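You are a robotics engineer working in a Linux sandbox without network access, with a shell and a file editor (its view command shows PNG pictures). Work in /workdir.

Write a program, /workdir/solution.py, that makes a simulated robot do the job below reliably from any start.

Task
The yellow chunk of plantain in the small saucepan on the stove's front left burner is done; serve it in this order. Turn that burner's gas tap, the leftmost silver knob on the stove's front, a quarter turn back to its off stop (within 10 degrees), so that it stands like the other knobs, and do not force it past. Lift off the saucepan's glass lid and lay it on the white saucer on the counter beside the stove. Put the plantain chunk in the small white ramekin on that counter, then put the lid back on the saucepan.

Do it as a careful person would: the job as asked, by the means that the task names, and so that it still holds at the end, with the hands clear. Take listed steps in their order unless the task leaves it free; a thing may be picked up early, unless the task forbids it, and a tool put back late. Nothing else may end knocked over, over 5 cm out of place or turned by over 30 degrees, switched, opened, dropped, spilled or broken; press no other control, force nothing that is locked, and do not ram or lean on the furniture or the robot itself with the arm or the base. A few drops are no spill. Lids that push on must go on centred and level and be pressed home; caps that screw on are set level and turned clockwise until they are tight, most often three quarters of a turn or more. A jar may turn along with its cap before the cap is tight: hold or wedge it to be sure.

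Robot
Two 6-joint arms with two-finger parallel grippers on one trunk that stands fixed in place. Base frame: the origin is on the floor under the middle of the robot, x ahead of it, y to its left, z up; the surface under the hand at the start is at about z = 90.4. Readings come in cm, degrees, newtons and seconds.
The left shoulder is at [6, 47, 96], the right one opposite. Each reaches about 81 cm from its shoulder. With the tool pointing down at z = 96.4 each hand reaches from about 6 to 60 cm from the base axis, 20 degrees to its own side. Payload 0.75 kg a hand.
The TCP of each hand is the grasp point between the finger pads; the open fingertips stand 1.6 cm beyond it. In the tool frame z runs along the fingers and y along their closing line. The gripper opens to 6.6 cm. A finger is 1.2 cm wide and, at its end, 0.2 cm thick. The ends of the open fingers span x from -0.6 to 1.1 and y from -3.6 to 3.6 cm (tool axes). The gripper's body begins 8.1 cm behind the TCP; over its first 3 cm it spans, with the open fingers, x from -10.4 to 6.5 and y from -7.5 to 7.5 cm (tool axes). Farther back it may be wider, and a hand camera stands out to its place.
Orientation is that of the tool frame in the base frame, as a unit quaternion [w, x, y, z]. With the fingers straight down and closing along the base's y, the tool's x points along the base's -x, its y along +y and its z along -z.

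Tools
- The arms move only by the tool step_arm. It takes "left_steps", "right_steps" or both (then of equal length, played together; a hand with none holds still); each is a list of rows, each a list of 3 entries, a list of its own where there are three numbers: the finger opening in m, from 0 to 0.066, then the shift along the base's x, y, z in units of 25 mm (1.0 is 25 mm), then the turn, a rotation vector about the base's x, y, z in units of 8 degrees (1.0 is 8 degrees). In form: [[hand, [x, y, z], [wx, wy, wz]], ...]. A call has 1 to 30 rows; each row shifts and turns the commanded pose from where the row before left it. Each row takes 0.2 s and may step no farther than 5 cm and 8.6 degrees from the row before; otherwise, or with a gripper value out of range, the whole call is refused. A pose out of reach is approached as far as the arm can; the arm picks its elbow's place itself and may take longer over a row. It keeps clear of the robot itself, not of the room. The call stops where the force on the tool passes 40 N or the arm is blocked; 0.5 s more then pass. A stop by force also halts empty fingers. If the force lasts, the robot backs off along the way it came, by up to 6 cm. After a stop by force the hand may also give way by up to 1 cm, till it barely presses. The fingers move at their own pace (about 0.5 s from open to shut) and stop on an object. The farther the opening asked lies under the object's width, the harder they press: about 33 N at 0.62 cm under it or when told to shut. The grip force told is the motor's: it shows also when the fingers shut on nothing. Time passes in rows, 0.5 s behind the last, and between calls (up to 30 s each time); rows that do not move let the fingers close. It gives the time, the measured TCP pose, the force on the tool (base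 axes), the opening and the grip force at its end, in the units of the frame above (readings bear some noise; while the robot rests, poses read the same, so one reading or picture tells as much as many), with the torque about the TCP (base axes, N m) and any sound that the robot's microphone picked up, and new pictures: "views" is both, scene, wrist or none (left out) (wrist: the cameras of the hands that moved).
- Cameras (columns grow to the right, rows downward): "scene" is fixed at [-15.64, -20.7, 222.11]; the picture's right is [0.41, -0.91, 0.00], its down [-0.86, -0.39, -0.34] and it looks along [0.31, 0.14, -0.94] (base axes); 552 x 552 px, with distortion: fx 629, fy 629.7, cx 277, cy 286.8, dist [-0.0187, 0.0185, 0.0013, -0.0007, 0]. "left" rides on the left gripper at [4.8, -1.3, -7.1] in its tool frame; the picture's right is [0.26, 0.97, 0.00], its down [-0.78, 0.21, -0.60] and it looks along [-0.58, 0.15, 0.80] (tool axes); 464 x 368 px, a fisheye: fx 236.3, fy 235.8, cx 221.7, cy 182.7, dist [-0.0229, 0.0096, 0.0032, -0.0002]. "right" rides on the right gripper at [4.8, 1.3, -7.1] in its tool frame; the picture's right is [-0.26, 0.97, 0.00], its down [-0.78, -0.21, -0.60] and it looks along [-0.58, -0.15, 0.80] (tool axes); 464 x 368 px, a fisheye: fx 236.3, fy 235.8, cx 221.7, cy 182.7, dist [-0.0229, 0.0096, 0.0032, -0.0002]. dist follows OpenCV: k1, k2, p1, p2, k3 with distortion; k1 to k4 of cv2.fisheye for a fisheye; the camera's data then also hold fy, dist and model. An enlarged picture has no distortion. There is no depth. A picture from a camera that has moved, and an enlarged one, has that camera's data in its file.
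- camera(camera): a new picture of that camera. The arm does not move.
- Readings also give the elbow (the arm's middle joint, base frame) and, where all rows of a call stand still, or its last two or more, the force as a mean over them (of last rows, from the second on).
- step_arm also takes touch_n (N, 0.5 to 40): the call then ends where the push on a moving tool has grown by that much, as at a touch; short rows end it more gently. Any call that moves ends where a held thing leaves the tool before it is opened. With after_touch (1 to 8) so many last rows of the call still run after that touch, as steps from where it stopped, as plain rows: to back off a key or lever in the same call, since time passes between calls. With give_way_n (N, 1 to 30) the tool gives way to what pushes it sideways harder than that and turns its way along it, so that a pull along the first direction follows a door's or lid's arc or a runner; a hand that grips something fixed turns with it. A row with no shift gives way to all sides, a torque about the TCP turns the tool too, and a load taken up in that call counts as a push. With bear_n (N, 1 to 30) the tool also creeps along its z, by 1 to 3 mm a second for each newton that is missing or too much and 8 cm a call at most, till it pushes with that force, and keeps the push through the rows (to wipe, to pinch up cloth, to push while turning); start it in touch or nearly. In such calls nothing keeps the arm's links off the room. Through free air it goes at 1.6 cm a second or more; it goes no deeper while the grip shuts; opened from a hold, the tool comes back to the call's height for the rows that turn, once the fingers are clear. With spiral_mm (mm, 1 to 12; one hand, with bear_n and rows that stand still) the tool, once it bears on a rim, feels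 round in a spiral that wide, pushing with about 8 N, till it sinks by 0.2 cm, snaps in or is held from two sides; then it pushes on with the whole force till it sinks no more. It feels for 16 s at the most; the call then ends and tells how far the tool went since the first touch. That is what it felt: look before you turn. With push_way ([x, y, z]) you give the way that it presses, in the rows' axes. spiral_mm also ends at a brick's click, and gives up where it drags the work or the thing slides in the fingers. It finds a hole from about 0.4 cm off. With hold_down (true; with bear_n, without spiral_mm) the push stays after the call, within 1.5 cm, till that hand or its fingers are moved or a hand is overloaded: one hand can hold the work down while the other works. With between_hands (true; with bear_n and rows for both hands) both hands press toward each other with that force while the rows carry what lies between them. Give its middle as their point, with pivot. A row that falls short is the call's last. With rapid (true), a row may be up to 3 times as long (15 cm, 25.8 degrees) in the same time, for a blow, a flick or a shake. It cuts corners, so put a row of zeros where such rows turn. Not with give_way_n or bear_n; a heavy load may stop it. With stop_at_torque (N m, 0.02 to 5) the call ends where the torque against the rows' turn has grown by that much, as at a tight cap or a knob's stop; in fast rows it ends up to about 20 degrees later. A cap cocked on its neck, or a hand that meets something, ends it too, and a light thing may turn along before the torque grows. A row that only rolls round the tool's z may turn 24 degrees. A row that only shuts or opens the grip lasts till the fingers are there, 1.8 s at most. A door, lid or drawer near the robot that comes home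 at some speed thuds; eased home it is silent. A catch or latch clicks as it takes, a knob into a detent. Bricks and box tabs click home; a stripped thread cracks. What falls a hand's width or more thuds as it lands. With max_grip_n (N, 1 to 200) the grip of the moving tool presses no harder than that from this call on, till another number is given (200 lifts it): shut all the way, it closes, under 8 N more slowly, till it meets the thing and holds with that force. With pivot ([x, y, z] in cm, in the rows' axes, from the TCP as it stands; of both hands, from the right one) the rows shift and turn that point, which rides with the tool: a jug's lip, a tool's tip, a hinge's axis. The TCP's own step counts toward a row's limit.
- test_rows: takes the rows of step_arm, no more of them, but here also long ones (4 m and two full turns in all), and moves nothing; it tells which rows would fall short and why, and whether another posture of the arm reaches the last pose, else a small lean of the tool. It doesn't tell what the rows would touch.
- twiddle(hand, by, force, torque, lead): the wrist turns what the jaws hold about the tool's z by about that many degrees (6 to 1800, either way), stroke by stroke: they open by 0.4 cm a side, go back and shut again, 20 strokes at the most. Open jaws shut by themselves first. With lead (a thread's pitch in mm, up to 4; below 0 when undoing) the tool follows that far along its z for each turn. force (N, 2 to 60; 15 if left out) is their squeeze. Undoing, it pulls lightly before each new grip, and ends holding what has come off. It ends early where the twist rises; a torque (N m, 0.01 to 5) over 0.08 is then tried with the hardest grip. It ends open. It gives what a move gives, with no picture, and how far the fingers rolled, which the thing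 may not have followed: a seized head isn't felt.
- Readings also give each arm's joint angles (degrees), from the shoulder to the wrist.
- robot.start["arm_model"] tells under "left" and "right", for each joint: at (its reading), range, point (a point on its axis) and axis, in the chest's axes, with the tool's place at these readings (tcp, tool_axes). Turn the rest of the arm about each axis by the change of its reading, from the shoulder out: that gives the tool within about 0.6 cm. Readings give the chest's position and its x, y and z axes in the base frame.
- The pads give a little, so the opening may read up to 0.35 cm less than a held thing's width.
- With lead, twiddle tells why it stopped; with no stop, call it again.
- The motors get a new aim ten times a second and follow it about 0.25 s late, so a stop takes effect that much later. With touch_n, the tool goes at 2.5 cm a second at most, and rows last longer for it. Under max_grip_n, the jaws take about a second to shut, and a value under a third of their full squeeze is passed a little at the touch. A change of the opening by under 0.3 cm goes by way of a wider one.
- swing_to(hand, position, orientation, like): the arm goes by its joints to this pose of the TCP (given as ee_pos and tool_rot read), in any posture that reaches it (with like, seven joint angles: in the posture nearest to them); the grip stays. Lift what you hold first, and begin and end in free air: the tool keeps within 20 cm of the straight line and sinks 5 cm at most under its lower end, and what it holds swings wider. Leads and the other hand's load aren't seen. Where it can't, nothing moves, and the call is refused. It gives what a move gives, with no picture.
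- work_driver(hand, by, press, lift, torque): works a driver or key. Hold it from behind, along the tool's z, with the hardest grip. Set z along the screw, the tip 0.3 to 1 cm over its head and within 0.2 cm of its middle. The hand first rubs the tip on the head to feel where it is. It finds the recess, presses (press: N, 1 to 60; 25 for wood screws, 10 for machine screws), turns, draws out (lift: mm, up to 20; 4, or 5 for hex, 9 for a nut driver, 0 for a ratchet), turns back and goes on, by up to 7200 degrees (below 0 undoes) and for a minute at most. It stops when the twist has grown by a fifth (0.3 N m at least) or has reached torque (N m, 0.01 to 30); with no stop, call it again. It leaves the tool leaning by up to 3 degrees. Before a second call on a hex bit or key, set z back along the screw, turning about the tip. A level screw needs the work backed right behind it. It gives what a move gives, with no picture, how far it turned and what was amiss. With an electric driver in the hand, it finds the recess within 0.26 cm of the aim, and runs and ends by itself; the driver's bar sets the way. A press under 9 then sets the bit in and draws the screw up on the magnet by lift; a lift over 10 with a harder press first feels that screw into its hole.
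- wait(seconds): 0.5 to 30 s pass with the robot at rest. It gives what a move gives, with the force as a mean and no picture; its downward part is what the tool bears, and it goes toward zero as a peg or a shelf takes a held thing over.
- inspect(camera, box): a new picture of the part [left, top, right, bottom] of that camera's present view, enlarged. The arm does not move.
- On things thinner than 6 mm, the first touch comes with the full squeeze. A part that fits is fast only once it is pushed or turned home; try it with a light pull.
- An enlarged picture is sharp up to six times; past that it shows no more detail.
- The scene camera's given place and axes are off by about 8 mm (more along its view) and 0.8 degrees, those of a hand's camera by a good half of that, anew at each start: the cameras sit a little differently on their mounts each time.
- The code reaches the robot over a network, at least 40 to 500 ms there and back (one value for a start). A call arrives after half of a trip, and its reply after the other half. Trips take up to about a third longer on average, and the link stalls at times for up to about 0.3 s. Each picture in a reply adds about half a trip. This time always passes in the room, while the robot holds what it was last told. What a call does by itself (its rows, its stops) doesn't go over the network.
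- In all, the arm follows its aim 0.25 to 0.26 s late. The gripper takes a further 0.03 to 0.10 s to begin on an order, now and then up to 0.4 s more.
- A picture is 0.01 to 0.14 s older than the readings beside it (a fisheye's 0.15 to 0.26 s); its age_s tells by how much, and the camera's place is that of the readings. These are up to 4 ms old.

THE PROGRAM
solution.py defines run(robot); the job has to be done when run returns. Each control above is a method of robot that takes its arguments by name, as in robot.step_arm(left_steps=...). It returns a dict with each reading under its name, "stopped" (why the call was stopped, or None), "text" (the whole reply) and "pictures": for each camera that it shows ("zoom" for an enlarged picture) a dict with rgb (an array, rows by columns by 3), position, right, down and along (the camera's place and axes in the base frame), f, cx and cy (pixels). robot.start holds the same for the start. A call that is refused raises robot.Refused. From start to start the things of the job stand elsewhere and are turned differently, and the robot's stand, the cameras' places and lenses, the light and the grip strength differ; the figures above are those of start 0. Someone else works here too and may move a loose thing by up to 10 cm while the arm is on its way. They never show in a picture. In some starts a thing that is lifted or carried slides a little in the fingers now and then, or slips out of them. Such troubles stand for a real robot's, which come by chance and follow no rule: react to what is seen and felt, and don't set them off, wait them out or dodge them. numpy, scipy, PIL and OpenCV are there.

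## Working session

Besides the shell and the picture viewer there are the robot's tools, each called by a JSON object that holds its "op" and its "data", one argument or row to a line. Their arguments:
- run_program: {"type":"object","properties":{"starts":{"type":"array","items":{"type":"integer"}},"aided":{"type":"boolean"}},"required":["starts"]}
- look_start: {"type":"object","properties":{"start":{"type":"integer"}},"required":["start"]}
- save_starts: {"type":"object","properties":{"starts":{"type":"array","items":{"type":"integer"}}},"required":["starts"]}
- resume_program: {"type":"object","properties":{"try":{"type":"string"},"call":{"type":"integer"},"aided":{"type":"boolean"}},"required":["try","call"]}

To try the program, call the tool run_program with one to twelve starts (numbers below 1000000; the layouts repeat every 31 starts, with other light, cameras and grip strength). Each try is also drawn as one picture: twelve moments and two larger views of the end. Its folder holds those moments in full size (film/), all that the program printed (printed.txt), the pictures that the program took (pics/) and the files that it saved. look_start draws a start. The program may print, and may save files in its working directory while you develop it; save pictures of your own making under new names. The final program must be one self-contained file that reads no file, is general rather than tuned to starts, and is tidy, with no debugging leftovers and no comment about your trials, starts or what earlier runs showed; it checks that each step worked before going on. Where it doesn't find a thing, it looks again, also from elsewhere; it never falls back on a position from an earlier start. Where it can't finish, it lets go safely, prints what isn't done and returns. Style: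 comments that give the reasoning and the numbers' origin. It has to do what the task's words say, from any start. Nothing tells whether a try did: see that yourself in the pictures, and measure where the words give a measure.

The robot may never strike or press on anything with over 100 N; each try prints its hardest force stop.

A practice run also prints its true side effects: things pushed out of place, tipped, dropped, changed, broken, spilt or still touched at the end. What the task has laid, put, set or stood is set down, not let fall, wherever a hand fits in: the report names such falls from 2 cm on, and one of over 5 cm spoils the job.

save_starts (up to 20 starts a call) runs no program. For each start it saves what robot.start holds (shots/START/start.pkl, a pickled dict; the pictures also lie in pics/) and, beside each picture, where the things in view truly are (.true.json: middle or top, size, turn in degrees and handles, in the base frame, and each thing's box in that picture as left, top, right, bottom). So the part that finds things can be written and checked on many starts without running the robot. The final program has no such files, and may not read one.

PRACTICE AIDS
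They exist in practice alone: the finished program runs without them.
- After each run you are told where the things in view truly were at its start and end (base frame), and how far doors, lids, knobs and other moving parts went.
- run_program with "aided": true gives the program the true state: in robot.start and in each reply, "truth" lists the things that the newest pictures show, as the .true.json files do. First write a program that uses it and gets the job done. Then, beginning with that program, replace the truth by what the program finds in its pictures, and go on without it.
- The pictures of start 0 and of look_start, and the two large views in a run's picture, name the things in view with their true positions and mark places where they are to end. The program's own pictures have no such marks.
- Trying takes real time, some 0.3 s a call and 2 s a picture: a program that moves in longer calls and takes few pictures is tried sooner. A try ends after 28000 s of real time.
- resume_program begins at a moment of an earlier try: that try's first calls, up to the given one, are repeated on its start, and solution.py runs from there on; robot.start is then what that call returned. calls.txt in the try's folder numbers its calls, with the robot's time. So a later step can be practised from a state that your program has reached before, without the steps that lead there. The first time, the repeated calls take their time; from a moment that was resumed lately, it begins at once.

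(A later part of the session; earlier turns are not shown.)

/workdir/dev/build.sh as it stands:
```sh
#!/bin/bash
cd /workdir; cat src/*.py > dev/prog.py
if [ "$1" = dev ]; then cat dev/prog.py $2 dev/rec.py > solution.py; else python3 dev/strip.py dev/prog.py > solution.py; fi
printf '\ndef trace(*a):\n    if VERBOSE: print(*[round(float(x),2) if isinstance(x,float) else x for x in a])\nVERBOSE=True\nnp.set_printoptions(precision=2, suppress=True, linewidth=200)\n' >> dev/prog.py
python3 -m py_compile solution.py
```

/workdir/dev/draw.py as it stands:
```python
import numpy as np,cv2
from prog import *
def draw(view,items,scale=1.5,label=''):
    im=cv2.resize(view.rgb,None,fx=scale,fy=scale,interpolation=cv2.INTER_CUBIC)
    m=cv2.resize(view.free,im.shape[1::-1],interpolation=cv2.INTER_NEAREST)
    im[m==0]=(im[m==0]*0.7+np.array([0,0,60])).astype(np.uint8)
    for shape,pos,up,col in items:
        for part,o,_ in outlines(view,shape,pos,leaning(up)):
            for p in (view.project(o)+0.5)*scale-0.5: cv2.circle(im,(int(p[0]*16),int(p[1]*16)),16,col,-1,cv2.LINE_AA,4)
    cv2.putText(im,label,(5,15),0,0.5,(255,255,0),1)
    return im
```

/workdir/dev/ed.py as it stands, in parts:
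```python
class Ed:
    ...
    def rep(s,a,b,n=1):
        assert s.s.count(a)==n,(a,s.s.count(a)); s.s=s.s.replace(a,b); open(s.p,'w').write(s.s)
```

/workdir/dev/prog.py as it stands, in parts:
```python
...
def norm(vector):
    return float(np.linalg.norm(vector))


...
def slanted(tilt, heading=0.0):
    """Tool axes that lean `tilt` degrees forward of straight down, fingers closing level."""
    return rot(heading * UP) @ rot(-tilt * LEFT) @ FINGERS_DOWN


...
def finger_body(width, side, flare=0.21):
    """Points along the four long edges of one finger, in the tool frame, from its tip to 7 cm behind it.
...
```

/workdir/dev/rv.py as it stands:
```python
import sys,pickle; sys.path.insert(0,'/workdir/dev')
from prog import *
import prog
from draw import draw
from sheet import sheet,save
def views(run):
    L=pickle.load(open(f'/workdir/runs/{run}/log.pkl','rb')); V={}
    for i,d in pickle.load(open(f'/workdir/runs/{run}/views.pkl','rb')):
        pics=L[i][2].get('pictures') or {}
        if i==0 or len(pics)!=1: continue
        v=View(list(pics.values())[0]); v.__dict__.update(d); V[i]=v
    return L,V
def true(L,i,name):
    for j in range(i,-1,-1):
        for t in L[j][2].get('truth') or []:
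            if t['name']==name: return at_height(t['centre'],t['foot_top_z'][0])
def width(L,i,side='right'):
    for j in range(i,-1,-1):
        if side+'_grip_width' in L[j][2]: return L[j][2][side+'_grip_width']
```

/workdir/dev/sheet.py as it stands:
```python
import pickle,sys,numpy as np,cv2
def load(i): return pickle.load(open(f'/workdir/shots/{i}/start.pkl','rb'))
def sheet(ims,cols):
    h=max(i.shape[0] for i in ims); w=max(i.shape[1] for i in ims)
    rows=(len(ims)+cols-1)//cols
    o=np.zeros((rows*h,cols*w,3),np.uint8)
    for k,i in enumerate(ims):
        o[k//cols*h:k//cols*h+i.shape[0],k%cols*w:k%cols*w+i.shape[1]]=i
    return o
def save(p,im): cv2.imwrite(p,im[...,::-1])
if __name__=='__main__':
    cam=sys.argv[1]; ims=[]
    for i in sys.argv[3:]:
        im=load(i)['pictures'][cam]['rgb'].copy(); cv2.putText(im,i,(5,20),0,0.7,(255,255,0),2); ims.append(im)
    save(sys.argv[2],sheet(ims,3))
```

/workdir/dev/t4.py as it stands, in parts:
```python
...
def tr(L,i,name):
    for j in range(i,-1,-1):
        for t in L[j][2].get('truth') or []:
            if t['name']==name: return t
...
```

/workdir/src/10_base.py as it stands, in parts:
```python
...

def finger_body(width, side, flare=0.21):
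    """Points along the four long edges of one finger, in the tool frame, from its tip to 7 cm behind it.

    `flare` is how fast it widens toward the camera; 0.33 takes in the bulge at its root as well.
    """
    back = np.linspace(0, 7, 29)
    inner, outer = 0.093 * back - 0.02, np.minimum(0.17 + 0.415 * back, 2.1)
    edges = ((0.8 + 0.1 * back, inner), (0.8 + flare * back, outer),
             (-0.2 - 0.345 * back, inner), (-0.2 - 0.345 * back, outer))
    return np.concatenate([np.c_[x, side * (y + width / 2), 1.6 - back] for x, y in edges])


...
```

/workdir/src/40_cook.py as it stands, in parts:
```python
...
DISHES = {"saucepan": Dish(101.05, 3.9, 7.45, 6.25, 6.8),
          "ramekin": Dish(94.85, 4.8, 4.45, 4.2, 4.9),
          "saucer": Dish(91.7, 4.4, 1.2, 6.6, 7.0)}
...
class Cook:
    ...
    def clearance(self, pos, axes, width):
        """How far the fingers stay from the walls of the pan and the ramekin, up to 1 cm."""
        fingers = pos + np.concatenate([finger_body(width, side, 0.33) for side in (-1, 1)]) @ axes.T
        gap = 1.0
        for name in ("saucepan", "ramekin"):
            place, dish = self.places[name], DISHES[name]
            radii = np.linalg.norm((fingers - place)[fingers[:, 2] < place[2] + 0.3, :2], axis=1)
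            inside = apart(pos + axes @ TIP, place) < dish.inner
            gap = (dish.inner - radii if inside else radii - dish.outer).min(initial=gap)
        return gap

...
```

```bash
cd /workdir/dev; cat > t25.py <<'EOF'
from rv import *
def depth(tilt,flare,width,margin,far,hold=(0.3,0,1.4)):
    axes=slanted(tilt); mid=np.array([far,0,-2.75])
    while True:
        f=mid-axes@hold+np.concatenate([finger_body(width,s,flare) for s in (-1,1)])@axes.T
        r=np.linalg.norm(f[f[:,2]<0.3,:2],axis=1)
        if (4.2-r).min(initial=1)>=margin: return mid[2]+2.75
        mid[2]+=0.02
for tilt in (4,10,20,25,35):
    far=min(0.025*tilt,1)
    print(tilt,['%.2f'%x for x in (depth(tilt,.33,4.2,.2,far),depth(tilt,.21,4.2,.2,far),depth(tilt,.33,4.2,0,far),depth(tilt,.21,4.2,0,far),depth(tilt,.33,4.2,.2,far+0.4),depth(tilt,.33,4.2,.2,far,(0.3,0,1.9)))])
EOF
python3 t25.py; grep -h "at chunk\|chunk \[" ../runs/028_start128/trace.txt; python3 - <<'EOF'
import sys; sys.path.insert(0,'/workdir/dev')
from t4 import *
for run in ('028_start128','028_start153','027_start122','028_start50','028_start120'):
    L,V=views(run)
    for i,(n,k,r,who) in enumerate(L):
        if who.endswith('put_plantain>release>grip>play'):
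            print(run,i,L[i-1][2]['right_grip_width'],L[i][2]['right_grip_width'],[np.array(tr(L,j,'fried plantain chunk')['centre'])-tr(L,j,'ramekin')['centre'] for j in (i-1,i,i+1)], tr(L,i,'ramekin')['centre'])
EOF
```

```text
4 ['0.00', '0.00', '0.00', '0.00', '0.00', '0.00']
10 ['0.32', '0.02', '0.10', '0.00', '0.10', '0.00']
20 ['0.74', '0.38', '0.52', '0.16', '0.52', '0.46']
25 ['0.96', '0.80', '0.76', '0.38', '0.76', '0.70']
35 ['1.62', '1.24', '1.46', '1.06', '1.46', '1.22']
#119 chunk [ 53.85 -20.88  94.85] [-0.49  0.06 -5.75] (4, 0, 0)
#121 chunk [ 53.83 -20.89  94.85] [-0.51  0.05 -5.75] (4, 0, 0)
#123 chunk [ 53.8  -20.87  94.85] [-0.54  0.07 -5.75] (4, 0, 0)
#125 at chunk True [-0.01 -0.02 -0.1 ] -0.01 7.00
028_start128 142 3.38 4.18 [array([0.3, 0.2, 1.7]), array([ 1. ,  1.2, -0.4]), array([ 1. ,  1.2, -0.4])] [45.4, 7.1, 92.5]
028_start153 148 3.37 4.18 [array([0.5, 0.5, 0.5]), array([ 1.1,  1.3, -0.4]), array([ 1.1,  1.3, -0.4])] [46.2, 6.8, 92.5]
027_start122 150 3.37 4.18 [array([0. , 0.2, 1.5]), array([ 0.7,  1.3, -0.4]), array([ 0.7,  1.3, -0.4])] [46.3, 6.8, 92.5]
028_start50 140 3.36 4.18 [array([0.2, 0.3, 1. ]), array([ 0.5,  1.1, -0.4]), array([ 0.5,  1.1, -0.4])] [34.4, 9.2, 92.5]
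028_start120 141 3.35 4.17 [array([-0.1,  0.2,  0.8]), array([ 0.1,  0.5, -0.4]), array([ 0.1,  0.5, -0.4])] [34.7, 2.5, 92.5]
```

```bash
cd /workdir; python3 - <<'EOF'
import sys; sys.path.insert(0,'/workdir/dev')
from ed import Ed
e=Ed('src/40_cook.py')
e.rep('''        fingers = pos + np.concatenate([finger_body(width, side, 0.33) for side in (-1, 1)]) @ axes.T
        gap = 1.0
        for name in ("saucepan", "ramekin"):
            place, dish = self.places[name], DISHES[name]
''','''        gap = 1.0
        for name in ("saucepan", "ramekin"):
            place, dish = self.places[name], DISHES[name]
            fingers = pos + np.concatenate([finger_body(width, side, dish.depth) for side in (-1, 1)]) @ axes.T
''')
e=Ed('src/10_base.py')
e.rep('''def finger_body(width, side, flare=0.21):
    """Points along the four long edges of one finger, in the tool frame, from its tip to 7 cm behind it.

    `flare` is how fast it widens toward the camera; 0.33 takes in the bulge at its root as well.
    """
    back = np.linspace(0, 7, 29)
''','''def finger_body(width, side, depth=0.0):
    """Points along the four long edges of one finger, in the tool frame, from its tip to 7 cm behind it.

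    For a dish of over 5 cm `depth`, it is made to widen faster, which takes in the bulge at its root.
    """
    back, flare = np.linspace(0, 7, 29), 0.33 if depth > 5 else 0.21
''')
EOF
dev/build.sh dev
```

```text
(no output)
```

{"op": "run_program", "data": {
  "starts": [159,184,124,125,126,127,129,130,131,132,134,135],
  "aided": true
}}

```text
start 159: the program ran to its end; ended at 337 s after 227 calls; force stops 0; side effects: none; picture: runs/029_start159/film.png
truly, at the start (base frame, cm): front left burner knob middle [38.1, -17.4, 85.4], turned to 90.0 degrees (shut 0.0, open 160.0); saucepan lid middle [53.5, -20.8, 103.0], turned -90.0 degrees; saucer middle [61.3, 11.4, 90.9], turned 1.0 degrees; fried plantain chunk middle [53.5, -20.8, 95.3], turned -90.0 degrees; ramekin middle [45.4, 7.1, 92.5], turned -106.0 degrees; saucepan middle [51.1, -26.7, 97.5], turned -112.0 degrees; back left burner knob middle [38.1, -24.9, 85.4], turned to 0.0 degrees (shut 0.0, open 160.0); oven knob middle [38.1, -35.0, 85.4], turned to 0.0 degrees (shut 0.0, open 210.0); spark button middle [38.5, -11.0, 85.1], slid to -0.0 (shut 0.0, open 0.4); gas valve middle [30.0, -60.8, 116.8], turned to -0.0 degrees (shut 0.0, open 90.0); back right burner knob middle [38.1, -44.8, 85.4], turned to 0.0 degrees (shut 0.0, open 160.0); stew pot lid middle [57.5, -49.0, 104.3], turned -90.0 degrees; front right burner knob middle [38.1, -52.6, 85.4], turned to 0.0 degrees (shut 0.0, open 160.0)
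truly, at the end (base frame, cm): front left burner knob middle [38.1, -17.4, 85.4], turned to -0.0 degrees (shut 0.0, open 160.0); saucepan lid middle [53.5, -20.7, 103.0], turned -91.0 degrees; saucer middle [61.3, 11.4, 90.9], turned 1.0 degrees; fried plantain chunk middle [46.2, 8.5, 92.1], turned -65.0 degrees; ramekin middle [45.4, 7.1, 92.5], turned -107.0 degrees; saucepan middle [51.1, -26.7, 97.5], turned -112.0 degrees; back left burner knob middle [38.1, -24.9, 85.4], turned to 0.0 degrees (shut 0.0, open 160.0); oven knob middle [38.1, -35.0, 85.4], turned to 0.0 degrees (shut 0.0, open 210.0); spark button middle [38.5, -11.0, 85.1], slid to -0.0 (shut 0.0, open 0.4); gas valve middle [30.0, -60.8, 116.8], turned to -0.0 degrees (shut 0.0, open 90.0); back right burner knob middle [38.1, -44.8, 85.4], turned to 0.0 degrees (shut 0.0, open 160.0); stew pot lid middle [57.5, -49.0, 104.3], turned -90.0 degrees
truly, parts that move: front left burner knob turns from 0 (shut) to 160 (open) degrees: 90 at the start, -0 to 90 on the way, -0 at the end; back left burner knob turns from 0 (shut) to 160 (open) degrees: 0 at the start, 0 to 0 on the way, 0 at the end; oven knob turns from 0 (shut) to 210 (open) degrees: 0 at the start, 0 to 0 on the way, 0 at the end; spark button slides from 0 (shut) to 4 (open) mm: -0 at the start, -0 to -0 on the way, -0 at the end; gas valve turns from 0 (shut) to 90 (open) degrees: -0 at the start, -0 to -0 on the way, -0 at the end; back right burner knob turns from 0 (shut) to 160 (open) degrees: 0 at the start, 0 to 0 on the way, 0 at the end; front right burner knob turns from 0 (shut) to 160 (open) degrees: 0 at the start, 0 to 0 on the way, 0 at the end; oven door turns from 0 (shut) to 88 (open) degrees: -0 at the start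, -0 to -0 on the way, -0 at the end

start 184: the program ran to its end; ended at 379 s after 232 calls; force stops 0; side effects: none; picture: runs/029_start184/film.png
truly, at the start (base frame, cm): front left burner knob middle [38.1, -17.4, 85.4], turned to 90.0 degrees (shut 0.0, open 160.0); saucepan lid middle [53.5, -20.8, 103.0], turned -90.0 degrees; saucer middle [61.5, 13.1, 90.9], turned 75.0 degrees; fried plantain chunk middle [53.5, -20.8, 95.3], turned -90.0 degrees; ramekin middle [46.3, 6.8, 92.5], turned -95.0 degrees; saucepan middle [51.1, -26.7, 97.5], turned -112.0 degrees; back left burner knob middle [38.1, -24.9, 85.4], turned to 0.0 degrees (shut 0.0, open 160.0); spark button middle [38.5, -11.0, 85.1], slid to -0.0 (shut 0.0, open 0.4); oven knob middle [38.1, -35.0, 85.4], turned to 0.0 degrees (shut 0.0, open 210.0); gas valve middle [30.0, -60.8, 116.8], turned to -0.0 degrees (shut 0.0, open 90.0); back right burner knob middle [38.1, -44.8, 85.4], turned to 0.0 degrees (shut 0.0, open 160.0); stew pot lid middle [57.5, -49.0, 104.3], turned -90.0 degrees
truly, at the end (base frame, cm): front left burner knob middle [38.1, -17.4, 85.4], turned to -0.0 degrees (shut 0.0, open 160.0); saucepan lid middle [53.4, -20.5, 103.1], turned -90.0 degrees; saucer middle [61.4, 13.0, 90.9], turned 74.0 degrees; fried plantain chunk middle [47.3, 8.1, 92.1], turned -66.0 degrees; ramekin middle [46.3, 6.8, 92.5], turned -95.0 degrees; saucepan middle [51.1, -26.7, 97.5], turned -112.0 degrees; back left burner knob middle [38.1, -24.9, 85.4], turned to 0.0 degrees (shut 0.0, open 160.0); spark button middle [38.5, -11.0, 85.1], slid to -0.0 (shut 0.0, open 0.4); oven knob middle [38.1, -35.0, 85.4], turned to 0.0 degrees (shut 0.0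, open 210.0); gas valve middle [30.0, -60.8, 116.8], turned to -0.0 degrees (shut 0.0, open 90.0); back right burner knob middle [38.1, -44.8, 85.4], turned to 0.0 degrees (shut 0.0, open 160.0); stew pot lid middle [57.5, -49.0, 104.3], turned -90.0 degrees
truly, parts that move: front left burner knob turns from 0 (shut) to 160 (open) degrees: 90 at the start, -0 to 90 on the way, -0 at the end; back left burner knob turns from 0 (shut) to 160 (open) degrees: 0 at the start, 0 to 0 on the way, 0 at the end; spark button slides from 0 (shut) to 4 (open) mm: -0 at the start, -0 to -0 on the way, -0 at the end; oven knob turns from 0 (shut) to 210 (open) degrees: 0 at the start, 0 to 0 on the way, 0 at the end; gas valve turns from 0 (shut) to 90 (open) degrees: -0 at the start, -0 to -0 on the way, -0 at the end; back right burner knob turns from 0 (shut) to 160 (open) degrees: 0 at the start, 0 to 0 on the way, 0 at the end; front right burner knob turns from 0 (shut) to 160 (open) degrees: 0 at the start, 0 to 0 on the way, 0 at the end; oven door turns from 0 (shut) to 88 (open) degrees: -0 at the start, -0 to -0 on the way, -0 at the end

start 124: the program ran to its end; ended at 206 s after 148 calls; force stops 0; side effects: none; picture: runs/029_start124/film.png
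truly, at the start (base frame, cm): front left burner knob middle [28.1, -27.4, 85.4], turned to 90.0 degrees (shut 0.0, open 160.0); saucepan lid middle [43.5, -30.8, 103.0], turned -90.0 degrees; saucer middle [54.6, -3.6, 90.9], turned 96.0 degrees; fried plantain chunk middle [43.5, -30.8, 95.3], turned -90.0 degrees; ramekin middle [36.9, -1.3, 92.5], turned 55.0 degrees; saucepan middle [41.1, -36.7, 97.5], turned -112.0 degrees; stew pot lid middle [47.5, -59.0, 104.3], turned -90.0 degrees; back left burner knob middle [28.1, -34.9, 85.4], turned to 0.0 degrees (shut 0.0, open 160.0); oven knob middle [28.1, -45.0, 85.4], turned to 0.0 degrees (shut 0.0, open 210.0); stew pot middle [47.5, -59.0, 97.7], turned -30.0 degrees; back right burner knob middle [28.1, -54.8, 85.4], turned to 0.0 degrees (shut 0.0, open 160.0); spark button middle [28.5, -21.0, 85.1], slid to -0.0 (shut 0.0, open 0.4); tall pot lid middle [68.5, -31.8, 108.0], turned -90.0 degrees; front right burner knob middle [28.1, -62.6, 85.4], turned to 0.0 degrees (shut 0.0, open 160.0); tall pot middle [68.5, -31.8, 99.6], turned -70.0 degrees
truly, at the end (base frame, cm): front left burner knob middle [28.1, -27.4, 85.4], turned to -0.0 degrees (shut 0.0, open 160.0); saucepan lid middle [43.5, -30.8, 103.0], turned -90.0 degrees; saucer middle [54.6, -3.7, 90.9], turned 97.0 degrees; fried plantain chunk middle [36.9, -1.2, 92.1], turned -58.0 degrees; ramekin middle [36.9, -1.3, 92.5], turned 55.0 degrees; saucepan middle [41.1, -36.7, 97.5], turned -112.0 degrees; stew pot lid middle [47.5, -59.0, 104.3], turned -90.0 degrees; back left burner knob middle [28.1, -34.9, 85.4], turned to 0.0 degrees (shut 0.0, open 160.0); stew pot middle [47.5, -59.0, 97.7], turned -30.0 degrees; oven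 knob middle [28.1, -45.0, 85.4], turned to 0.0 degrees (shut 0.0, open 210.0); back right burner knob middle [28.1, -54.8, 85.4], turned to 0.0 degrees (shut 0.0, open 160.0); spark button middle [28.5, -21.0, 85.1], slid to -0.0 (shut 0.0, open 0.4); tall pot lid middle [68.5, -31.8, 108.0], turned -90.0 degrees; front right burner knob middle [28.1, -62.6, 85.4], turned to 0.0 degrees (shut 0.0, open 160.0); tall pot middle [68.5, -31.8, 99.6], turned -70.0 degrees
truly, parts that move: front left burner knob turns from 0 (shut) to 160 (open) degrees: 90 at the start, -0 to 90 on the way, -0 at the end; back left burner knob turns from 0 (shut) to 160 (open) degrees: 0 at the start, 0 to 0 on the way, 0 at the end; oven knob turns from 0 (shut) to 210 (open) degrees: 0 at the start, 0 to 0 on the way, 0 at the end; back right burner knob turns from 0 (shut) to 160 (open) degrees: 0 at the start, 0 to 0 on the way, 0 at the end; spark button slides from 0 (shut) to 4 (open) mm: -0 at the start, -0 to -0 on the way, -0 at the end; front right burner knob turns from 0 (shut) to 160 (open) degrees: 0 at the start, 0 to 0 on the way, 0 at the end; oven door turns from 0 (shut) to 88 (open) degrees: -0 at the start, -0 to -0 on the way, -0 at the end

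start 125: the program ran to its end; ended at 239 s after 145 calls; force stops 0; side effects: none; picture: runs/029_start125/film.png
truly, at the start (base frame, cm): front left burner knob middle [28.1, -32.4, 85.4], turned to 90.0 degrees (shut 0.0, open 160.0); saucepan lid middle [43.5, -35.8, 103.0], turned -90.0 degrees; saucer middle [55.7, -8.3, 90.9], turned 56.0 degrees; fried plantain chunk middle [43.5, -35.8, 95.3], turned -90.0 degrees; ramekin middle [36.6, -5.1, 92.5], turned -172.0 degrees; saucepan middle [41.1, -41.7, 97.5], turned -112.0 degrees; stew pot lid middle [47.5, -64.0, 104.3], turned -90.0 degrees; back left burner knob middle [28.1, -39.9, 85.4], turned to 0.0 degrees (shut 0.0, open 160.0); oven knob middle [28.1, -50.0, 85.4], turned to 0.0 degrees (shut 0.0, open 210.0); stew pot middle [47.5, -64.0, 97.7], turned -30.0 degrees; spark button middle [28.5, -26.0, 85.1], slid to -0.0 (shut 0.0, open 0.4); tall pot lid middle [68.5, -36.8, 108.0], turned -90.0 degrees; back right burner knob middle [28.1, -59.8, 85.4], turned to 0.0 degrees (shut 0.0, open 160.0); tall pot middle [68.5, -36.8, 99.6], turned -70.0 degrees; front right burner knob middle [28.1, -67.6, 85.4], turned to 0.0 degrees (shut 0.0, open 160.0)
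truly, at the end (base frame, cm): front left burner knob middle [28.1, -32.4, 85.4], turned to -0.0 degrees (shut 0.0, open 160.0); saucepan lid middle [43.4, -35.8, 103.0], turned -90.0 degrees; saucer middle [55.7, -8.4, 90.9], turned 57.0 degrees; fried plantain chunk middle [36.5, -5.0, 92.1], turned -50.0 degrees; ramekin middle [36.6, -5.1, 92.5], turned -172.0 degrees; saucepan middle [41.1, -41.7, 97.5], turned -112.0 degrees; stew pot lid middle [47.5, -64.0, 104.3], turned -90.0 degrees; back left burner knob middle [28.1, -39.9, 85.4], turned to 0.0 degrees (shut 0.0, open 160.0); oven knob middle [28.1, -50.0, 85.4], turned to 0.0 degrees (shut 0.0, open 210.0); stew pot middle [47.5, -64.0, 97.7], turned -30.0 degrees; spark button middle [28.5, -26.0, 85.1], slid to -0.0 (shut 0.0, open 0.4); tall pot lid middle [68.5, -36.8, 108.0], turned -90.0 degrees; back right burner knob middle [28.1, -59.8, 85.4], turned to 0.0 degrees (shut 0.0, open 160.0); tall pot middle [68.5, -36.8, 99.6], turned -70.0 degrees; front right burner knob middle [28.1, -67.6, 85.4], turned to 0.0 degrees (shut 0.0, open 160.0)
truly, parts that move: front left burner knob turns from 0 (shut) to 160 (open) degrees: 90 at the start, -0 to 90 on the way, -0 at the end; back left burner knob turns from 0 (shut) to 160 (open) degrees: 0 at the start, 0 to 0 on the way, 0 at the end; oven knob turns from 0 (shut) to 210 (open) degrees: 0 at the start, 0 to 0 on the way, 0 at the end; spark button slides from 0 (shut) to 4 (open) mm: -0 at the start, -0 to -0 on the way, -0 at the end; back right burner knob turns from 0 (shut) to 160 (open) degrees: 0 at the start, 0 to 0 on the way, 0 at the end; front right burner knob turns from 0 (shut) to 160 (open) degrees: 0 at the start, 0 to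 0 on the way, 0 at the end; oven door turns from 0 (shut) to 88 (open) degrees: -0 at the start, -0 to -0 on the way, -0 at the end

start 126: the program ran to its end; ended at 349 s after 224 calls; force stops 0; side effects: none; picture: runs/029_start126/film.png
truly, at the start (base frame, cm): front left burner knob middle [28.1, -17.4, 85.4], turned to 90.0 degrees (shut 0.0, open 160.0); saucepan lid middle [43.5, -20.8, 103.0], turned -90.0 degrees; saucer middle [52.6, 11.2, 90.9], turned -111.0 degrees; fried plantain chunk middle [43.5, -20.8, 95.3], turned -90.0 degrees; ramekin middle [33.9, 5.6, 92.5], turned 96.0 degrees; saucepan middle [41.1, -26.7, 97.5], turned -112.0 degrees; stew pot lid middle [47.5, -49.0, 104.3], turned -90.0 degrees; back left burner knob middle [28.1, -24.9, 85.4], turned to 0.0 degrees (shut 0.0, open 160.0); oven knob middle [28.1, -35.0, 85.4], turned to 0.0 degrees (shut 0.0, open 210.0); stew pot middle [47.5, -49.0, 97.7], turned -30.0 degrees; back right burner knob middle [28.1, -44.8, 85.4], turned to 0.0 degrees (shut 0.0, open 160.0); spark button middle [28.5, -11.0, 85.1], slid to -0.0 (shut 0.0, open 0.4); front right burner knob middle [28.1, -52.6, 85.4], turned to 0.0 degrees (shut 0.0, open 160.0); tall pot lid middle [68.5, -21.8, 108.0], turned -90.0 degrees; tall pot middle [68.5, -21.8, 99.6], turned -70.0 degrees
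truly, at the end (base frame, cm): front left burner knob middle [28.1, -17.4, 85.4], turned to -0.0 degrees (shut 0.0, open 160.0); saucepan lid middle [43.6, -20.8, 103.0], turned -89.0 degrees; saucer middle [52.6, 11.2, 90.9], turned -111.0 degrees; fried plantain chunk middle [34.0, 6.3, 92.1], turned -55.0 degrees; ramekin middle [33.8, 5.7, 92.5], turned 98.0 degrees; saucepan middle [41.1, -26.7, 97.5], turned -112.0 degrees; stew pot lid middle [47.5, -49.0, 104.3], turned -90.0 degrees; back left burner knob middle [28.1, -24.9, 85.4], turned to 0.0 degrees (shut 0.0, open 160.0); oven knob middle [28.1, -35.0, 85.4], turned to 0.0 degrees (shut 0.0, open 210.0); stew pot middle [47.5, -49.0, 97.7], turned -30.0 degrees; back right burner knob middle [28.1, -44.8, 85.4], turned to 0.0 degrees (shut 0.0, open 160.0); spark button middle [28.5, -11.0, 85.1], slid to -0.0 (shut 0.0, open 0.4); tall pot lid middle [68.5, -21.8, 108.0], turned -90.0 degrees; front right burner knob middle [28.1, -52.6, 85.4], turned to 0.0 degrees (shut 0.0, open 160.0); tall pot middle [68.5, -21.8, 99.6], turned -70.0 degrees; hood fan switch middle [43.5, -56.4, 150.0], turned to -11.0 degrees (shut -11.0, open 11.0)
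truly, parts that move: front left burner knob turns from 0 (shut) to 160 (open) degrees: 90 at the start, -0 to 90 on the way, -0 at the end; back left burner knob turns from 0 (shut) to 160 (open) degrees: 0 at the start, 0 to 0 on the way, 0 at the end; oven knob turns from 0 (shut) to 210 (open) degrees: 0 at the start, 0 to 0 on the way, 0 at the end; back right burner knob turns from 0 (shut) to 160 (open) degrees: 0 at the start, 0 to 0 on the way, 0 at the end; spark button slides from 0 (shut) to 4 (open) mm: -0 at the start, -0 to -0 on the way, -0 at the end; front right burner knob turns from 0 (shut) to 160 (open) degrees: 0 at the start, 0 to 0 on the way, 0 at the end; oven door turns from 0 (shut) to 88 (open) degrees: -0 at the start, -0 to -0 on the way, -0 at the end; hood fan switch turns from -11 (shut) to 11 (open) degrees: -11 at the start, -11 to -11 on the way, -11 at the end

start 127: the program ran to its end; ended at 333 s after 222 calls; force stops 0; side effects: none; picture: runs/029_start127/film.png
truly, at the start (base frame, cm): front left burner knob middle [28.1, -17.4, 85.4], turned to 90.0 degrees (shut 0.0, open 160.0); saucepan lid middle [43.5, -20.8, 103.0], turned -90.0 degrees; saucer middle [56.4, 12.4, 90.9], turned 141.0 degrees; fried plantain chunk middle [43.5, -20.8, 95.3], turned -90.0 degrees; ramekin middle [38.5, 7.6, 92.5], turned -172.0 degrees; saucepan middle [41.1, -26.7, 97.5], turned -112.0 degrees; back left burner knob middle [28.1, -24.9, 85.4], turned to 0.0 degrees (shut 0.0, open 160.0); oven knob middle [28.1, -35.0, 85.4], turned to 0.0 degrees (shut 0.0, open 210.0); spark button middle [28.5, -11.0, 85.1], slid to -0.0 (shut 0.0, open 0.4); stew pot lid middle [47.5, -49.0, 104.3], turned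 -90.0 degrees; back right burner knob middle [28.1, -44.8, 85.4], turned to 0.0 degrees (shut 0.0, open 160.0); stew pot middle [47.5, -49.0, 97.7], turned -30.0 degrees; tall pot lid middle [68.5, -21.8, 108.0], turned -90.0 degrees; front right burner knob middle [28.1, -52.6, 85.4], turned to 0.0 degrees (shut 0.0, open 160.0)
truly, at the end (base frame, cm): front left burner knob middle [28.1, -17.4, 85.4], turned to -0.0 degrees (shut 0.0, open 160.0); saucepan lid middle [43.4, -20.8, 103.0], turned -91.0 degrees; saucer middle [56.4, 12.3, 90.9], turned 140.0 degrees; fried plantain chunk middle [39.0, 8.5, 92.1], turned -67.0 degrees; ramekin middle [38.4, 7.5, 92.5], turned -173.0 degrees; saucepan middle [41.1, -26.7, 97.5], turned -112.0 degrees; back left burner knob middle [28.1, -24.9, 85.4], turned to 0.0 degrees (shut 0.0, open 160.0); oven knob middle [28.1, -35.0, 85.4], turned to 0.0 degrees (shut 0.0, open 210.0); spark button middle [28.5, -11.0, 85.1], slid to -0.0 (shut 0.0, open 0.4); stew pot lid middle [47.5, -49.0, 104.3], turned -90.0 degrees; stew pot middle [47.5, -49.0, 97.7], turned -30.0 degrees; back right burner knob middle [28.1, -44.8, 85.4], turned to 0.0 degrees (shut 0.0, open 160.0); tall pot lid middle [68.5, -21.8, 108.0], turned -90.0 degrees; front right burner knob middle [28.1, -52.6, 85.4], turned to 0.0 degrees (shut 0.0, open 160.0)
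truly, parts that move: front left burner knob turns from 0 (shut) to 160 (open) degrees: 90 at the start, -0 to 90 on the way, -0 at the end; back left burner knob turns from 0 (shut) to 160 (open) degrees: 0 at the start, 0 to 0 on the way, 0 at the end; oven knob turns from 0 (shut) to 210 (open) degrees: 0 at the start, 0 to 0 on the way, 0 at the end; spark button slides from 0 (shut) to 4 (open) mm: -0 at the start, -0 to -0 on the way, -0 at the end; back right burner knob turns from 0 (shut) to 160 (open) degrees: 0 at the start, 0 to 0 on the way, 0 at the end; front right burner knob turns from 0 (shut) to 160 (open) degrees: 0 at the start, 0 to 0 on the way, 0 at the end; oven door turns from 0 (shut) to 88 (open) degrees: -0 at the start, -0 to -0 on the way, -0 at the end; hood fan turns from 0 (shut) to 360 (open) degrees: 0 at the start, 0 to 0 on the way, 0 at the end

start 129: the program ran to its end; ended at 358 s after 227 calls; force stops 0; side effects: none; picture: runs/029_start129/film.png
truly, at the start (base frame, cm): front left burner knob middle [38.1, -17.4, 85.4], turned to 90.0 degrees (shut 0.0, open 160.0); saucepan lid middle [53.5, -20.8, 103.0], turned -90.0 degrees; saucer middle [63.7, 13.2, 90.9], turned 0.0 degrees; fried plantain chunk middle [53.5, -20.8, 95.3], turned -90.0 degrees; ramekin middle [45.5, 6.1, 92.5], turned 96.0 degrees; saucepan middle [51.1, -26.7, 97.5], turned -112.0 degrees; back left burner knob middle [38.1, -24.9, 85.4], turned to 0.0 degrees (shut 0.0, open 160.0); spark button middle [38.5, -11.0, 85.1], slid to -0.0 (shut 0.0, open 0.4); oven knob middle [38.1, -35.0, 85.4], turned to 0.0 degrees (shut 0.0, open 210.0); gas valve middle [30.0, -60.8, 116.8], turned to -0.0 degrees (shut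 0.0, open 90.0); back right burner knob middle [38.1, -44.8, 85.4], turned to 0.0 degrees (shut 0.0, open 160.0); stew pot lid middle [57.5, -49.0, 104.3], turned -90.0 degrees
truly, at the end (base frame, cm): front left burner knob middle [38.1, -17.4, 85.4], turned to -0.0 degrees (shut 0.0, open 160.0); saucepan lid middle [53.5, -20.7, 103.0], turned -91.0 degrees; saucer middle [63.8, 13.2, 90.9], turned -1.0 degrees; fried plantain chunk middle [46.3, 7.4, 92.1], turned -65.0 degrees; ramekin middle [45.4, 6.0, 92.5], turned 96.0 degrees; saucepan middle [51.1, -26.7, 97.5], turned -112.0 degrees; back left burner knob middle [38.1, -24.9, 85.4], turned to 0.0 degrees (shut 0.0, open 160.0); spark button middle [38.5, -11.0, 85.1], slid to -0.0 (shut 0.0, open 0.4); oven knob middle [38.1, -35.0, 85.4], turned to 0.0 degrees (shut 0.0, open 210.0); gas valve middle [30.0, -60.8, 116.8], turned to -0.0 degrees (shut 0.0, open 90.0); back right burner knob middle [38.1, -44.8, 85.4], turned to 0.0 degrees (shut 0.0, open 160.0); stew pot lid middle [57.5, -49.0, 104.3], turned -90.0 degrees
truly, parts that move: front left burner knob turns from 0 (shut) to 160 (open) degrees: 90 at the start, -0 to 90 on the way, -0 at the end; back left burner knob turns from 0 (shut) to 160 (open) degrees: 0 at the start, 0 to 0 on the way, 0 at the end; spark button slides from 0 (shut) to 4 (open) mm: -0 at the start, -0 to -0 on the way, -0 at the end; oven knob turns from 0 (shut) to 210 (open) degrees: 0 at the start, 0 to 0 on the way, 0 at the end; gas valve turns from 0 (shut) to 90 (open) degrees: -0 at the start, -0 to -0 on the way, -0 at the end; back right burner knob turns from 0 (shut) to 160 (open) degrees: 0 at the start, 0 to 0 on the way, 0 at the end; front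 right burner knob turns from 0 (shut) to 160 (open) degrees: 0 at the start, 0 to 0 on the way, 0 at the end; oven door turns from 0 (shut) to 88 (open) degrees: -0 at the start, -0 to -0 on the way, -0 at the end

start 130: the program ran to its end; ended at 322 s after 224 calls; force stops 0; side effects: none; picture: runs/029_start130/film.png
truly, at the start (base frame, cm): front left burner knob middle [33.1, -22.4, 85.4], turned to 90.0 degrees (shut 0.0, open 160.0); saucepan lid middle [48.5, -25.8, 103.0], turned -90.0 degrees; saucer middle [60.8, 9.2, 90.9], turned 21.0 degrees; fried plantain chunk middle [48.5, -25.8, 95.3], turned -90.0 degrees; ramekin middle [42.1, -2.3, 92.5], turned 177.0 degrees; saucepan middle [46.1, -31.7, 97.5], turned -112.0 degrees; spark button middle [33.5, -16.0, 85.1], slid to -0.0 (shut 0.0, open 0.4); back left burner knob middle [33.1, -29.9, 85.4], turned to 0.0 degrees (shut 0.0, open 160.0); oven knob middle [33.1, -40.0, 85.4], turned to 0.0 degrees (shut 0.0, open 210.0); back right burner knob middle [33.1, -49.8, 85.4], turned to 0.0 degrees (shut 0.0, open 160.0); stew pot lid middle [52.5, -54.0, 104.3], turned -90.0 degrees
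truly, at the end (base frame, cm): front left burner knob middle [33.1, -22.4, 85.4], turned to -0.0 degrees (shut 0.0, open 160.0); saucepan lid middle [48.5, -25.8, 103.0], turned -91.0 degrees; saucer middle [60.9, 9.2, 90.9], turned 21.0 degrees; fried plantain chunk middle [42.5, -1.6, 92.1], turned -67.0 degrees; ramekin middle [42.1, -2.3, 92.5], turned 177.0 degrees; saucepan middle [46.1, -31.7, 97.5], turned -112.0 degrees; spark button middle [33.5, -16.0, 85.1], slid to -0.0 (shut 0.0, open 0.4); back left burner knob middle [33.1, -29.9, 85.4], turned to 0.0 degrees (shut 0.0, open 160.0); oven knob middle [33.1, -40.0, 85.4], turned to 0.0 degrees (shut 0.0, open 210.0); back right burner knob middle [33.1, -49.8, 85.4], turned to 0.0 degrees (shut 0.0, open 160.0); stew pot lid middle [52.5, -54.0, 104.3], turned -90.0 degrees
truly, parts that move: front left burner knob turns from 0 (shut) to 160 (open) degrees: 90 at the start, -0 to 90 on the way, -0 at the end; spark button slides from 0 (shut) to 4 (open) mm: -0 at the start, -0 to -0 on the way, -0 at the end; back left burner knob turns from 0 (shut) to 160 (open) degrees: 0 at the start, 0 to 0 on the way, 0 at the end; oven knob turns from 0 (shut) to 210 (open) degrees: 0 at the start, 0 to 0 on the way, 0 at the end; back right burner knob turns from 0 (shut) to 160 (open) degrees: 0 at the start, 0 to 0 on the way, 0 at the end; front right burner knob turns from 0 (shut) to 160 (open) degrees: 0 at the start, 0 to 0 on the way, 0 at the end; oven door turns from 0 (shut) to 88 (open) degrees: -0 at the start, -0 to -0 on the way, -0 at the end; hood fan turns from 0 (shut) to 360 (open) degrees: 0 at the start, 0 to 0 on the way, 0 at the end

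start 131: the program ran to its end; ended at 201 s after 147 calls; force stops 0; side effects: none; picture: runs/029_start131/film.png
truly, at the start (base frame, cm): front left burner knob middle [28.1, -27.4, 85.4], turned to 90.0 degrees (shut 0.0, open 160.0); saucepan lid middle [43.5, -30.8, 103.0], turned -90.0 degrees; saucer middle [56.5, -7.0, 90.9], turned -135.0 degrees; fried plantain chunk middle [43.5, -30.8, 95.3], turned -90.0 degrees; ramekin middle [36.1, -1.3, 92.5], turned -155.0 degrees; saucepan middle [41.1, -36.7, 97.5], turned -112.0 degrees; back left burner knob middle [28.1, -34.9, 85.4], turned to 0.0 degrees (shut 0.0, open 160.0); spark button middle [28.5, -21.0, 85.1], slid to -0.0 (shut 0.0, open 0.4); oven knob middle [28.1, -45.0, 85.4], turned to 0.0 degrees (shut 0.0, open 210.0); stew pot lid middle [47.5, -59.0, 104.3], turned -90.0 degrees; back right burner knob middle [28.1, -54.8, 85.4], turned to 0.0 degrees (shut 0.0, open 160.0); stew pot middle [47.5, -59.0, 97.7], turned -30.0 degrees; tall pot lid middle [68.5, -31.8, 108.0], turned -90.0 degrees; front right burner knob middle [28.1, -62.6, 85.4], turned to 0.0 degrees (shut 0.0, open 160.0); tall pot middle [68.5, -31.8, 99.6], turned -70.0 degrees
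truly, at the end (base frame, cm): front left burner knob middle [28.1, -27.4, 85.4], turned to -0.0 degrees (shut 0.0, open 160.0); saucepan lid middle [43.3, -30.6, 103.1], turned -91.0 degrees; saucer middle [56.6, -6.9, 90.9], turned -135.0 degrees; fried plantain chunk middle [36.1, -1.1, 92.1], turned -60.0 degrees; ramekin middle [36.1, -1.3, 92.5], turned -155.0 degrees; saucepan middle [41.1, -36.7, 97.5], turned -112.0 degrees; back left burner knob middle [28.1, -34.9, 85.4], turned to 0.0 degrees (shut 0.0, open 160.0); spark button middle [28.5, -21.0, 85.1], slid to -0.0 (shut 0.0, open 0.4); oven knob middle [28.1, -45.0, 85.4], turned to 0.0 degrees (shut 0.0, open 210.0); stew pot lid middle [47.5, -59.0, 104.3], turned -90.0 degrees; back right burner knob middle [28.1, -54.8, 85.4], turned to 0.0 degrees (shut 0.0, open 160.0); stew pot middle [47.5, -59.0, 97.7], turned -30.0 degrees; gas valve middle [20.0, -70.8, 116.8], turned to -0.0 degrees (shut 0.0, open 90.0); tall pot lid middle [68.5, -31.8, 108.0], turned -90.0 degrees; front right burner knob middle [28.1, -62.6, 85.4], turned to 0.0 degrees (shut 0.0, open 160.0); tall pot middle [68.5, -31.8, 99.6], turned -70.0 degrees
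truly, parts that move: front left burner knob turns from 0 (shut) to 160 (open) degrees: 90 at the start, -0 to 90 on the way, -0 at the end; back left burner knob turns from 0 (shut) to 160 (open) degrees: 0 at the start, 0 to 0 on the way, 0 at the end; spark button slides from 0 (shut) to 4 (open) mm: -0 at the start, -0 to -0 on the way, -0 at the end; oven knob turns from 0 (shut) to 210 (open) degrees: 0 at the start, 0 to 0 on the way, 0 at the end; back right burner knob turns from 0 (shut) to 160 (open) degrees: 0 at the start, 0 to 0 on the way, 0 at the end; front right burner knob turns from 0 (shut) to 160 (open) degrees: 0 at the start, 0 to 0 on the way, 0 at the end; oven door turns from 0 (shut) to 88 (open) degrees: -0 at the start, -0 to -0 on the way, -0 at the end; gas valve turns from 0 (shut) to 90 (open) degrees: -0 at the start, -0 to -0 on the way, -0 at the end

start 132: the program ran to its end; ended at 232 s after 146 calls; force stops 0; side effects: none; picture: runs/029_start132/film.png
truly, at the start (base frame, cm): front left burner knob middle [28.1, -27.4, 85.4], turned to 90.0 degrees (shut 0.0, open 160.0); saucepan lid middle [43.5, -30.8, 103.0], turned -90.0 degrees; saucer middle [57.8, -5.7, 90.9], turned -93.0 degrees; fried plantain chunk middle [43.5, -30.8, 95.3], turned -90.0 degrees; ramekin middle [39.4, -4.7, 92.5], turned 174.0 degrees; stew pot lid middle [47.5, -59.0, 104.3], turned -90.0 degrees; saucepan middle [41.1, -36.7, 97.5], turned -112.0 degrees; stew pot middle [47.5, -59.0, 97.7], turned -30.0 degrees; gas valve middle [20.0, -70.8, 116.8], turned to -0.0 degrees (shut 0.0, open 90.0); oven knob middle [28.1, -45.0, 85.4], turned to 0.0 degrees (shut 0.0, open 210.0); back right burner knob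 middle [28.1, -54.8, 85.4], turned to 0.0 degrees (shut 0.0, open 160.0); back left burner knob middle [28.1, -34.9, 85.4], turned to 0.0 degrees (shut 0.0, open 160.0); front right burner knob middle [28.1, -62.6, 85.4], turned to 0.0 degrees (shut 0.0, open 160.0); tall pot lid middle [68.5, -31.8, 108.0], turned -90.0 degrees; spark button middle [28.5, -21.0, 85.1], slid to -0.0 (shut 0.0, open 0.4); tall pot middle [68.5, -31.8, 99.6], turned -70.0 degrees
truly, at the end (base frame, cm): front left burner knob middle [28.1, -27.4, 85.4], turned to -0.0 degrees (shut 0.0, open 160.0); saucepan lid middle [43.5, -30.9, 103.0], turned -89.0 degrees; saucer middle [57.8, -5.7, 90.9], turned -93.0 degrees; fried plantain chunk middle [39.6, -4.7, 92.1], turned -62.0 degrees; ramekin middle [39.4, -4.7, 92.5], turned 174.0 degrees; stew pot lid middle [47.5, -59.0, 104.3], turned -90.0 degrees; saucepan middle [41.1, -36.7, 97.5], turned -112.0 degrees; gas valve middle [20.0, -70.8, 116.8], turned to -0.0 degrees (shut 0.0, open 90.0); stew pot middle [47.5, -59.0, 97.7], turned -30.0 degrees; oven knob middle [28.1, -45.0, 85.4], turned to 0.0 degrees (shut 0.0, open 210.0); back right burner knob middle [28.1, -54.8, 85.4], turned to 0.0 degrees (shut 0.0, open 160.0); back left burner knob middle [28.1, -34.9, 85.4], turned to 0.0 degrees (shut 0.0, open 160.0); front right burner knob middle [28.1, -62.6, 85.4], turned to 0.0 degrees (shut 0.0, open 160.0); tall pot lid middle [68.5, -31.8, 108.0], turned -90.0 degrees; spark button middle [28.5, -21.0, 85.1], slid to -0.0 (shut 0.0, open 0.4); tall pot middle [68.5, -31.8, 99.6], turned -70.0 degrees
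truly, parts that move: front left burner knob turns from 0 (shut) to 160 (open) degrees: 90 at the start, -0 to 90 on the way, -0 at the end; gas valve turns from 0 (shut) to 90 (open) degrees: -0 at the start, -0 to -0 on the way, -0 at the end; oven knob turns from 0 (shut) to 210 (open) degrees: 0 at the start, 0 to 0 on the way, 0 at the end; back right burner knob turns from 0 (shut) to 160 (open) degrees: 0 at the start, 0 to 0 on the way, 0 at the end; back left burner knob turns from 0 (shut) to 160 (open) degrees: 0 at the start, 0 to 0 on the way, 0 at the end; front right burner knob turns from 0 (shut) to 160 (open) degrees: 0 at the start, 0 to 0 on the way, 0 at the end; spark button slides from 0 (shut) to 4 (open) mm: -0 at the start, -0 to -0 on the way, -0 at the end; oven door turns from 0 (shut) to 88 (open) degrees: -0 at the start, -0 to -0 on the way, -0 at the end

start 134: the program ran to its end; ended at 229 s after 142 calls; force stops 0; side effects: none; picture: runs/029_start134/film.png
truly, at the start (base frame, cm): front left burner knob middle [28.1, -32.4, 85.4], turned to 90.0 degrees (shut 0.0, open 160.0); saucepan lid middle [43.5, -35.8, 103.0], turned -90.0 degrees; saucer middle [54.7, -13.2, 90.9], turned 95.0 degrees; fried plantain chunk middle [43.5, -35.8, 95.3], turned -90.0 degrees; ramekin middle [34.2, -13.5, 92.5], turned -172.0 degrees; saucepan middle [41.1, -41.7, 97.5], turned -112.0 degrees; stew pot lid middle [47.5, -64.0, 104.3], turned -90.0 degrees; stew pot middle [47.5, -64.0, 97.7], turned -30.0 degrees; oven knob middle [28.1, -50.0, 85.4], turned to 0.0 degrees (shut 0.0, open 210.0); back left burner knob middle [28.1, -39.9, 85.4], turned to 0.0 degrees (shut 0.0, open 160.0); back right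 burner knob middle [28.1, -59.8, 85.4], turned to 0.0 degrees (shut 0.0, open 160.0); front right burner knob middle [28.1, -67.6, 85.4], turned to 0.0 degrees (shut 0.0, open 160.0); tall pot lid middle [68.5, -36.8, 108.0], turned -90.0 degrees; spark button middle [28.5, -26.0, 85.1], slid to -0.0 (shut 0.0, open 0.4); tall pot middle [68.5, -36.8, 99.6], turned -70.0 degrees
truly, at the end (base frame, cm): front left burner knob middle [28.1, -32.4, 85.4], turned to -0.0 degrees (shut 0.0, open 160.0); saucepan lid middle [43.5, -35.8, 103.0], turned -90.0 degrees; saucer middle [54.7, -13.1, 90.9], turned 94.0 degrees; fried plantain chunk middle [34.1, -13.4, 92.1], turned -57.0 degrees; ramekin middle [34.2, -13.5, 92.5], turned -172.0 degrees; saucepan middle [41.1, -41.7, 97.5], turned -112.0 degrees; stew pot lid middle [47.5, -64.0, 104.3], turned -90.0 degrees; stew pot middle [47.5, -64.0, 97.7], turned -30.0 degrees; oven knob middle [28.1, -50.0, 85.4], turned to 0.0 degrees (shut 0.0, open 210.0); back left burner knob middle [28.1, -39.9, 85.4], turned to 0.0 degrees (shut 0.0, open 160.0); back right burner knob middle [28.1, -59.8, 85.4], turned to 0.0 degrees (shut 0.0, open 160.0); front right burner knob middle [28.1, -67.6, 85.4], turned to 0.0 degrees (shut 0.0, open 160.0); tall pot lid middle [68.5, -36.8, 108.0], turned -90.0 degrees; spark button middle [28.5, -26.0, 85.1], slid to -0.0 (shut 0.0, open 0.4); tall pot middle [68.5, -36.8, 99.6], turned -70.0 degrees
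truly, parts that move: front left burner knob turns from 0 (shut) to 160 (open) degrees: 90 at the start, -0 to 90 on the way, -0 at the end; oven knob turns from 0 (shut) to 210 (open) degrees: 0 at the start, 0 to 0 on the way, 0 at the end; back left burner knob turns from 0 (shut) to 160 (open) degrees: 0 at the start, 0 to 0 on the way, 0 at the end; back right burner knob turns from 0 (shut) to 160 (open) degrees: 0 at the start, 0 to 0 on the way, 0 at the end; front right burner knob turns from 0 (shut) to 160 (open) degrees: 0 at the start, 0 to 0 on the way, 0 at the end; spark button slides from 0 (shut) to 4 (open) mm: -0 at the start, -0 to -0 on the way, -0 at the end; oven door turns from 0 (shut) to 88 (open) degrees: -0 at the start, -0 to -0 on the way, -0 at the end

start 135: the program ran to its end; ended at 318 s after 225 calls; force stops 0; side effects: none; picture: runs/029_start135/film.png
truly, at the start (base frame, cm): front left burner knob middle [28.1, -17.4, 85.4], turned to 90.0 degrees (shut 0.0, open 160.0); saucepan lid middle [43.5, -20.8, 103.0], turned -90.0 degrees; saucer middle [57.5, 9.6, 90.9], turned -10.0 degrees; fried plantain chunk middle [43.5, -20.8, 95.3], turned -90.0 degrees; ramekin middle [37.8, 11.2, 92.5], turned -102.0 degrees; saucepan middle [41.1, -26.7, 97.5], turned -112.0 degrees; back left burner knob middle [28.1, -24.9, 85.4], turned to 0.0 degrees (shut 0.0, open 160.0); spark button middle [28.5, -11.0, 85.1], slid to -0.0 (shut 0.0, open 0.4); oven knob middle [28.1, -35.0, 85.4], turned to 0.0 degrees (shut 0.0, open 210.0); stew pot lid middle [47.5, -49.0, 104.3], turned -90.0 degrees; gas valve middle [20.0, -60.8, 116.8], turned to -0.0 degrees (shut 0.0, open 90.0); stew pot middle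 [47.5, -49.0, 97.7], turned -30.0 degrees; back right burner knob middle [28.1, -44.8, 85.4], turned to 0.0 degrees (shut 0.0, open 160.0); tall pot lid middle [68.5, -21.8, 108.0], turned -90.0 degrees
truly, at the end (base frame, cm): front left burner knob middle [28.1, -17.4, 85.4], turned to -0.0 degrees (shut 0.0, open 160.0); saucepan lid middle [43.4, -20.7, 103.0], turned -90.0 degrees; saucer middle [57.5, 9.5, 90.9], turned -10.0 degrees; fried plantain chunk middle [38.0, 12.4, 92.1], turned -65.0 degrees; ramekin middle [37.5, 11.2, 92.5], turned -103.0 degrees; saucepan middle [41.1, -26.7, 97.5], turned -112.0 degrees; back left burner knob middle [28.1, -24.9, 85.4], turned to 0.0 degrees (shut 0.0, open 160.0); stew pot lid middle [47.5, -49.0, 104.3], turned -90.0 degrees; spark button middle [28.5, -11.0, 85.1], slid to -0.0 (shut 0.0, open 0.4); oven knob middle [28.1, -35.0, 85.4], turned to 0.0 degrees (shut 0.0, open 210.0); gas valve middle [20.0, -60.8, 116.8], turned to -0.0 degrees (shut 0.0, open 90.0); stew pot middle [47.5, -49.0, 97.7], turned -30.0 degrees; back right burner knob middle [28.1, -44.8, 85.4], turned to 0.0 degrees (shut 0.0, open 160.0); tall pot lid middle [68.5, -21.8, 108.0], turned -90.0 degrees; hood fan middle [65.0, -28.4, 145.6], turned to 0.0 degrees (shut 0.0, open 360.0)
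truly, parts that move: front left burner knob turns from 0 (shut) to 160 (open) degrees: 90 at the start, -0 to 90 on the way, -0 at the end; back left burner knob turns from 0 (shut) to 160 (open) degrees: 0 at the start, 0 to 0 on the way, 0 at the end; spark button slides from 0 (shut) to 4 (open) mm: -0 at the start, -0 to -0 on the way, -0 at the end; oven knob turns from 0 (shut) to 210 (open) degrees: 0 at the start, 0 to 0 on the way, 0 at the end; gas valve turns from 0 (shut) to 90 (open) degrees: -0 at the start, -0 to -0 on the way, -0 at the end; back right burner knob turns from 0 (shut) to 160 (open) degrees: 0 at the start, 0 to 0 on the way, 0 at the end; front right burner knob turns from 0 (shut) to 160 (open) degrees: 0 at the start, 0 to 0 on the way, 0 at the end; oven door turns from 0 (shut) to 88 (open) degrees: -0 at the start, -0 to -0 on the way, -0 at the end
```

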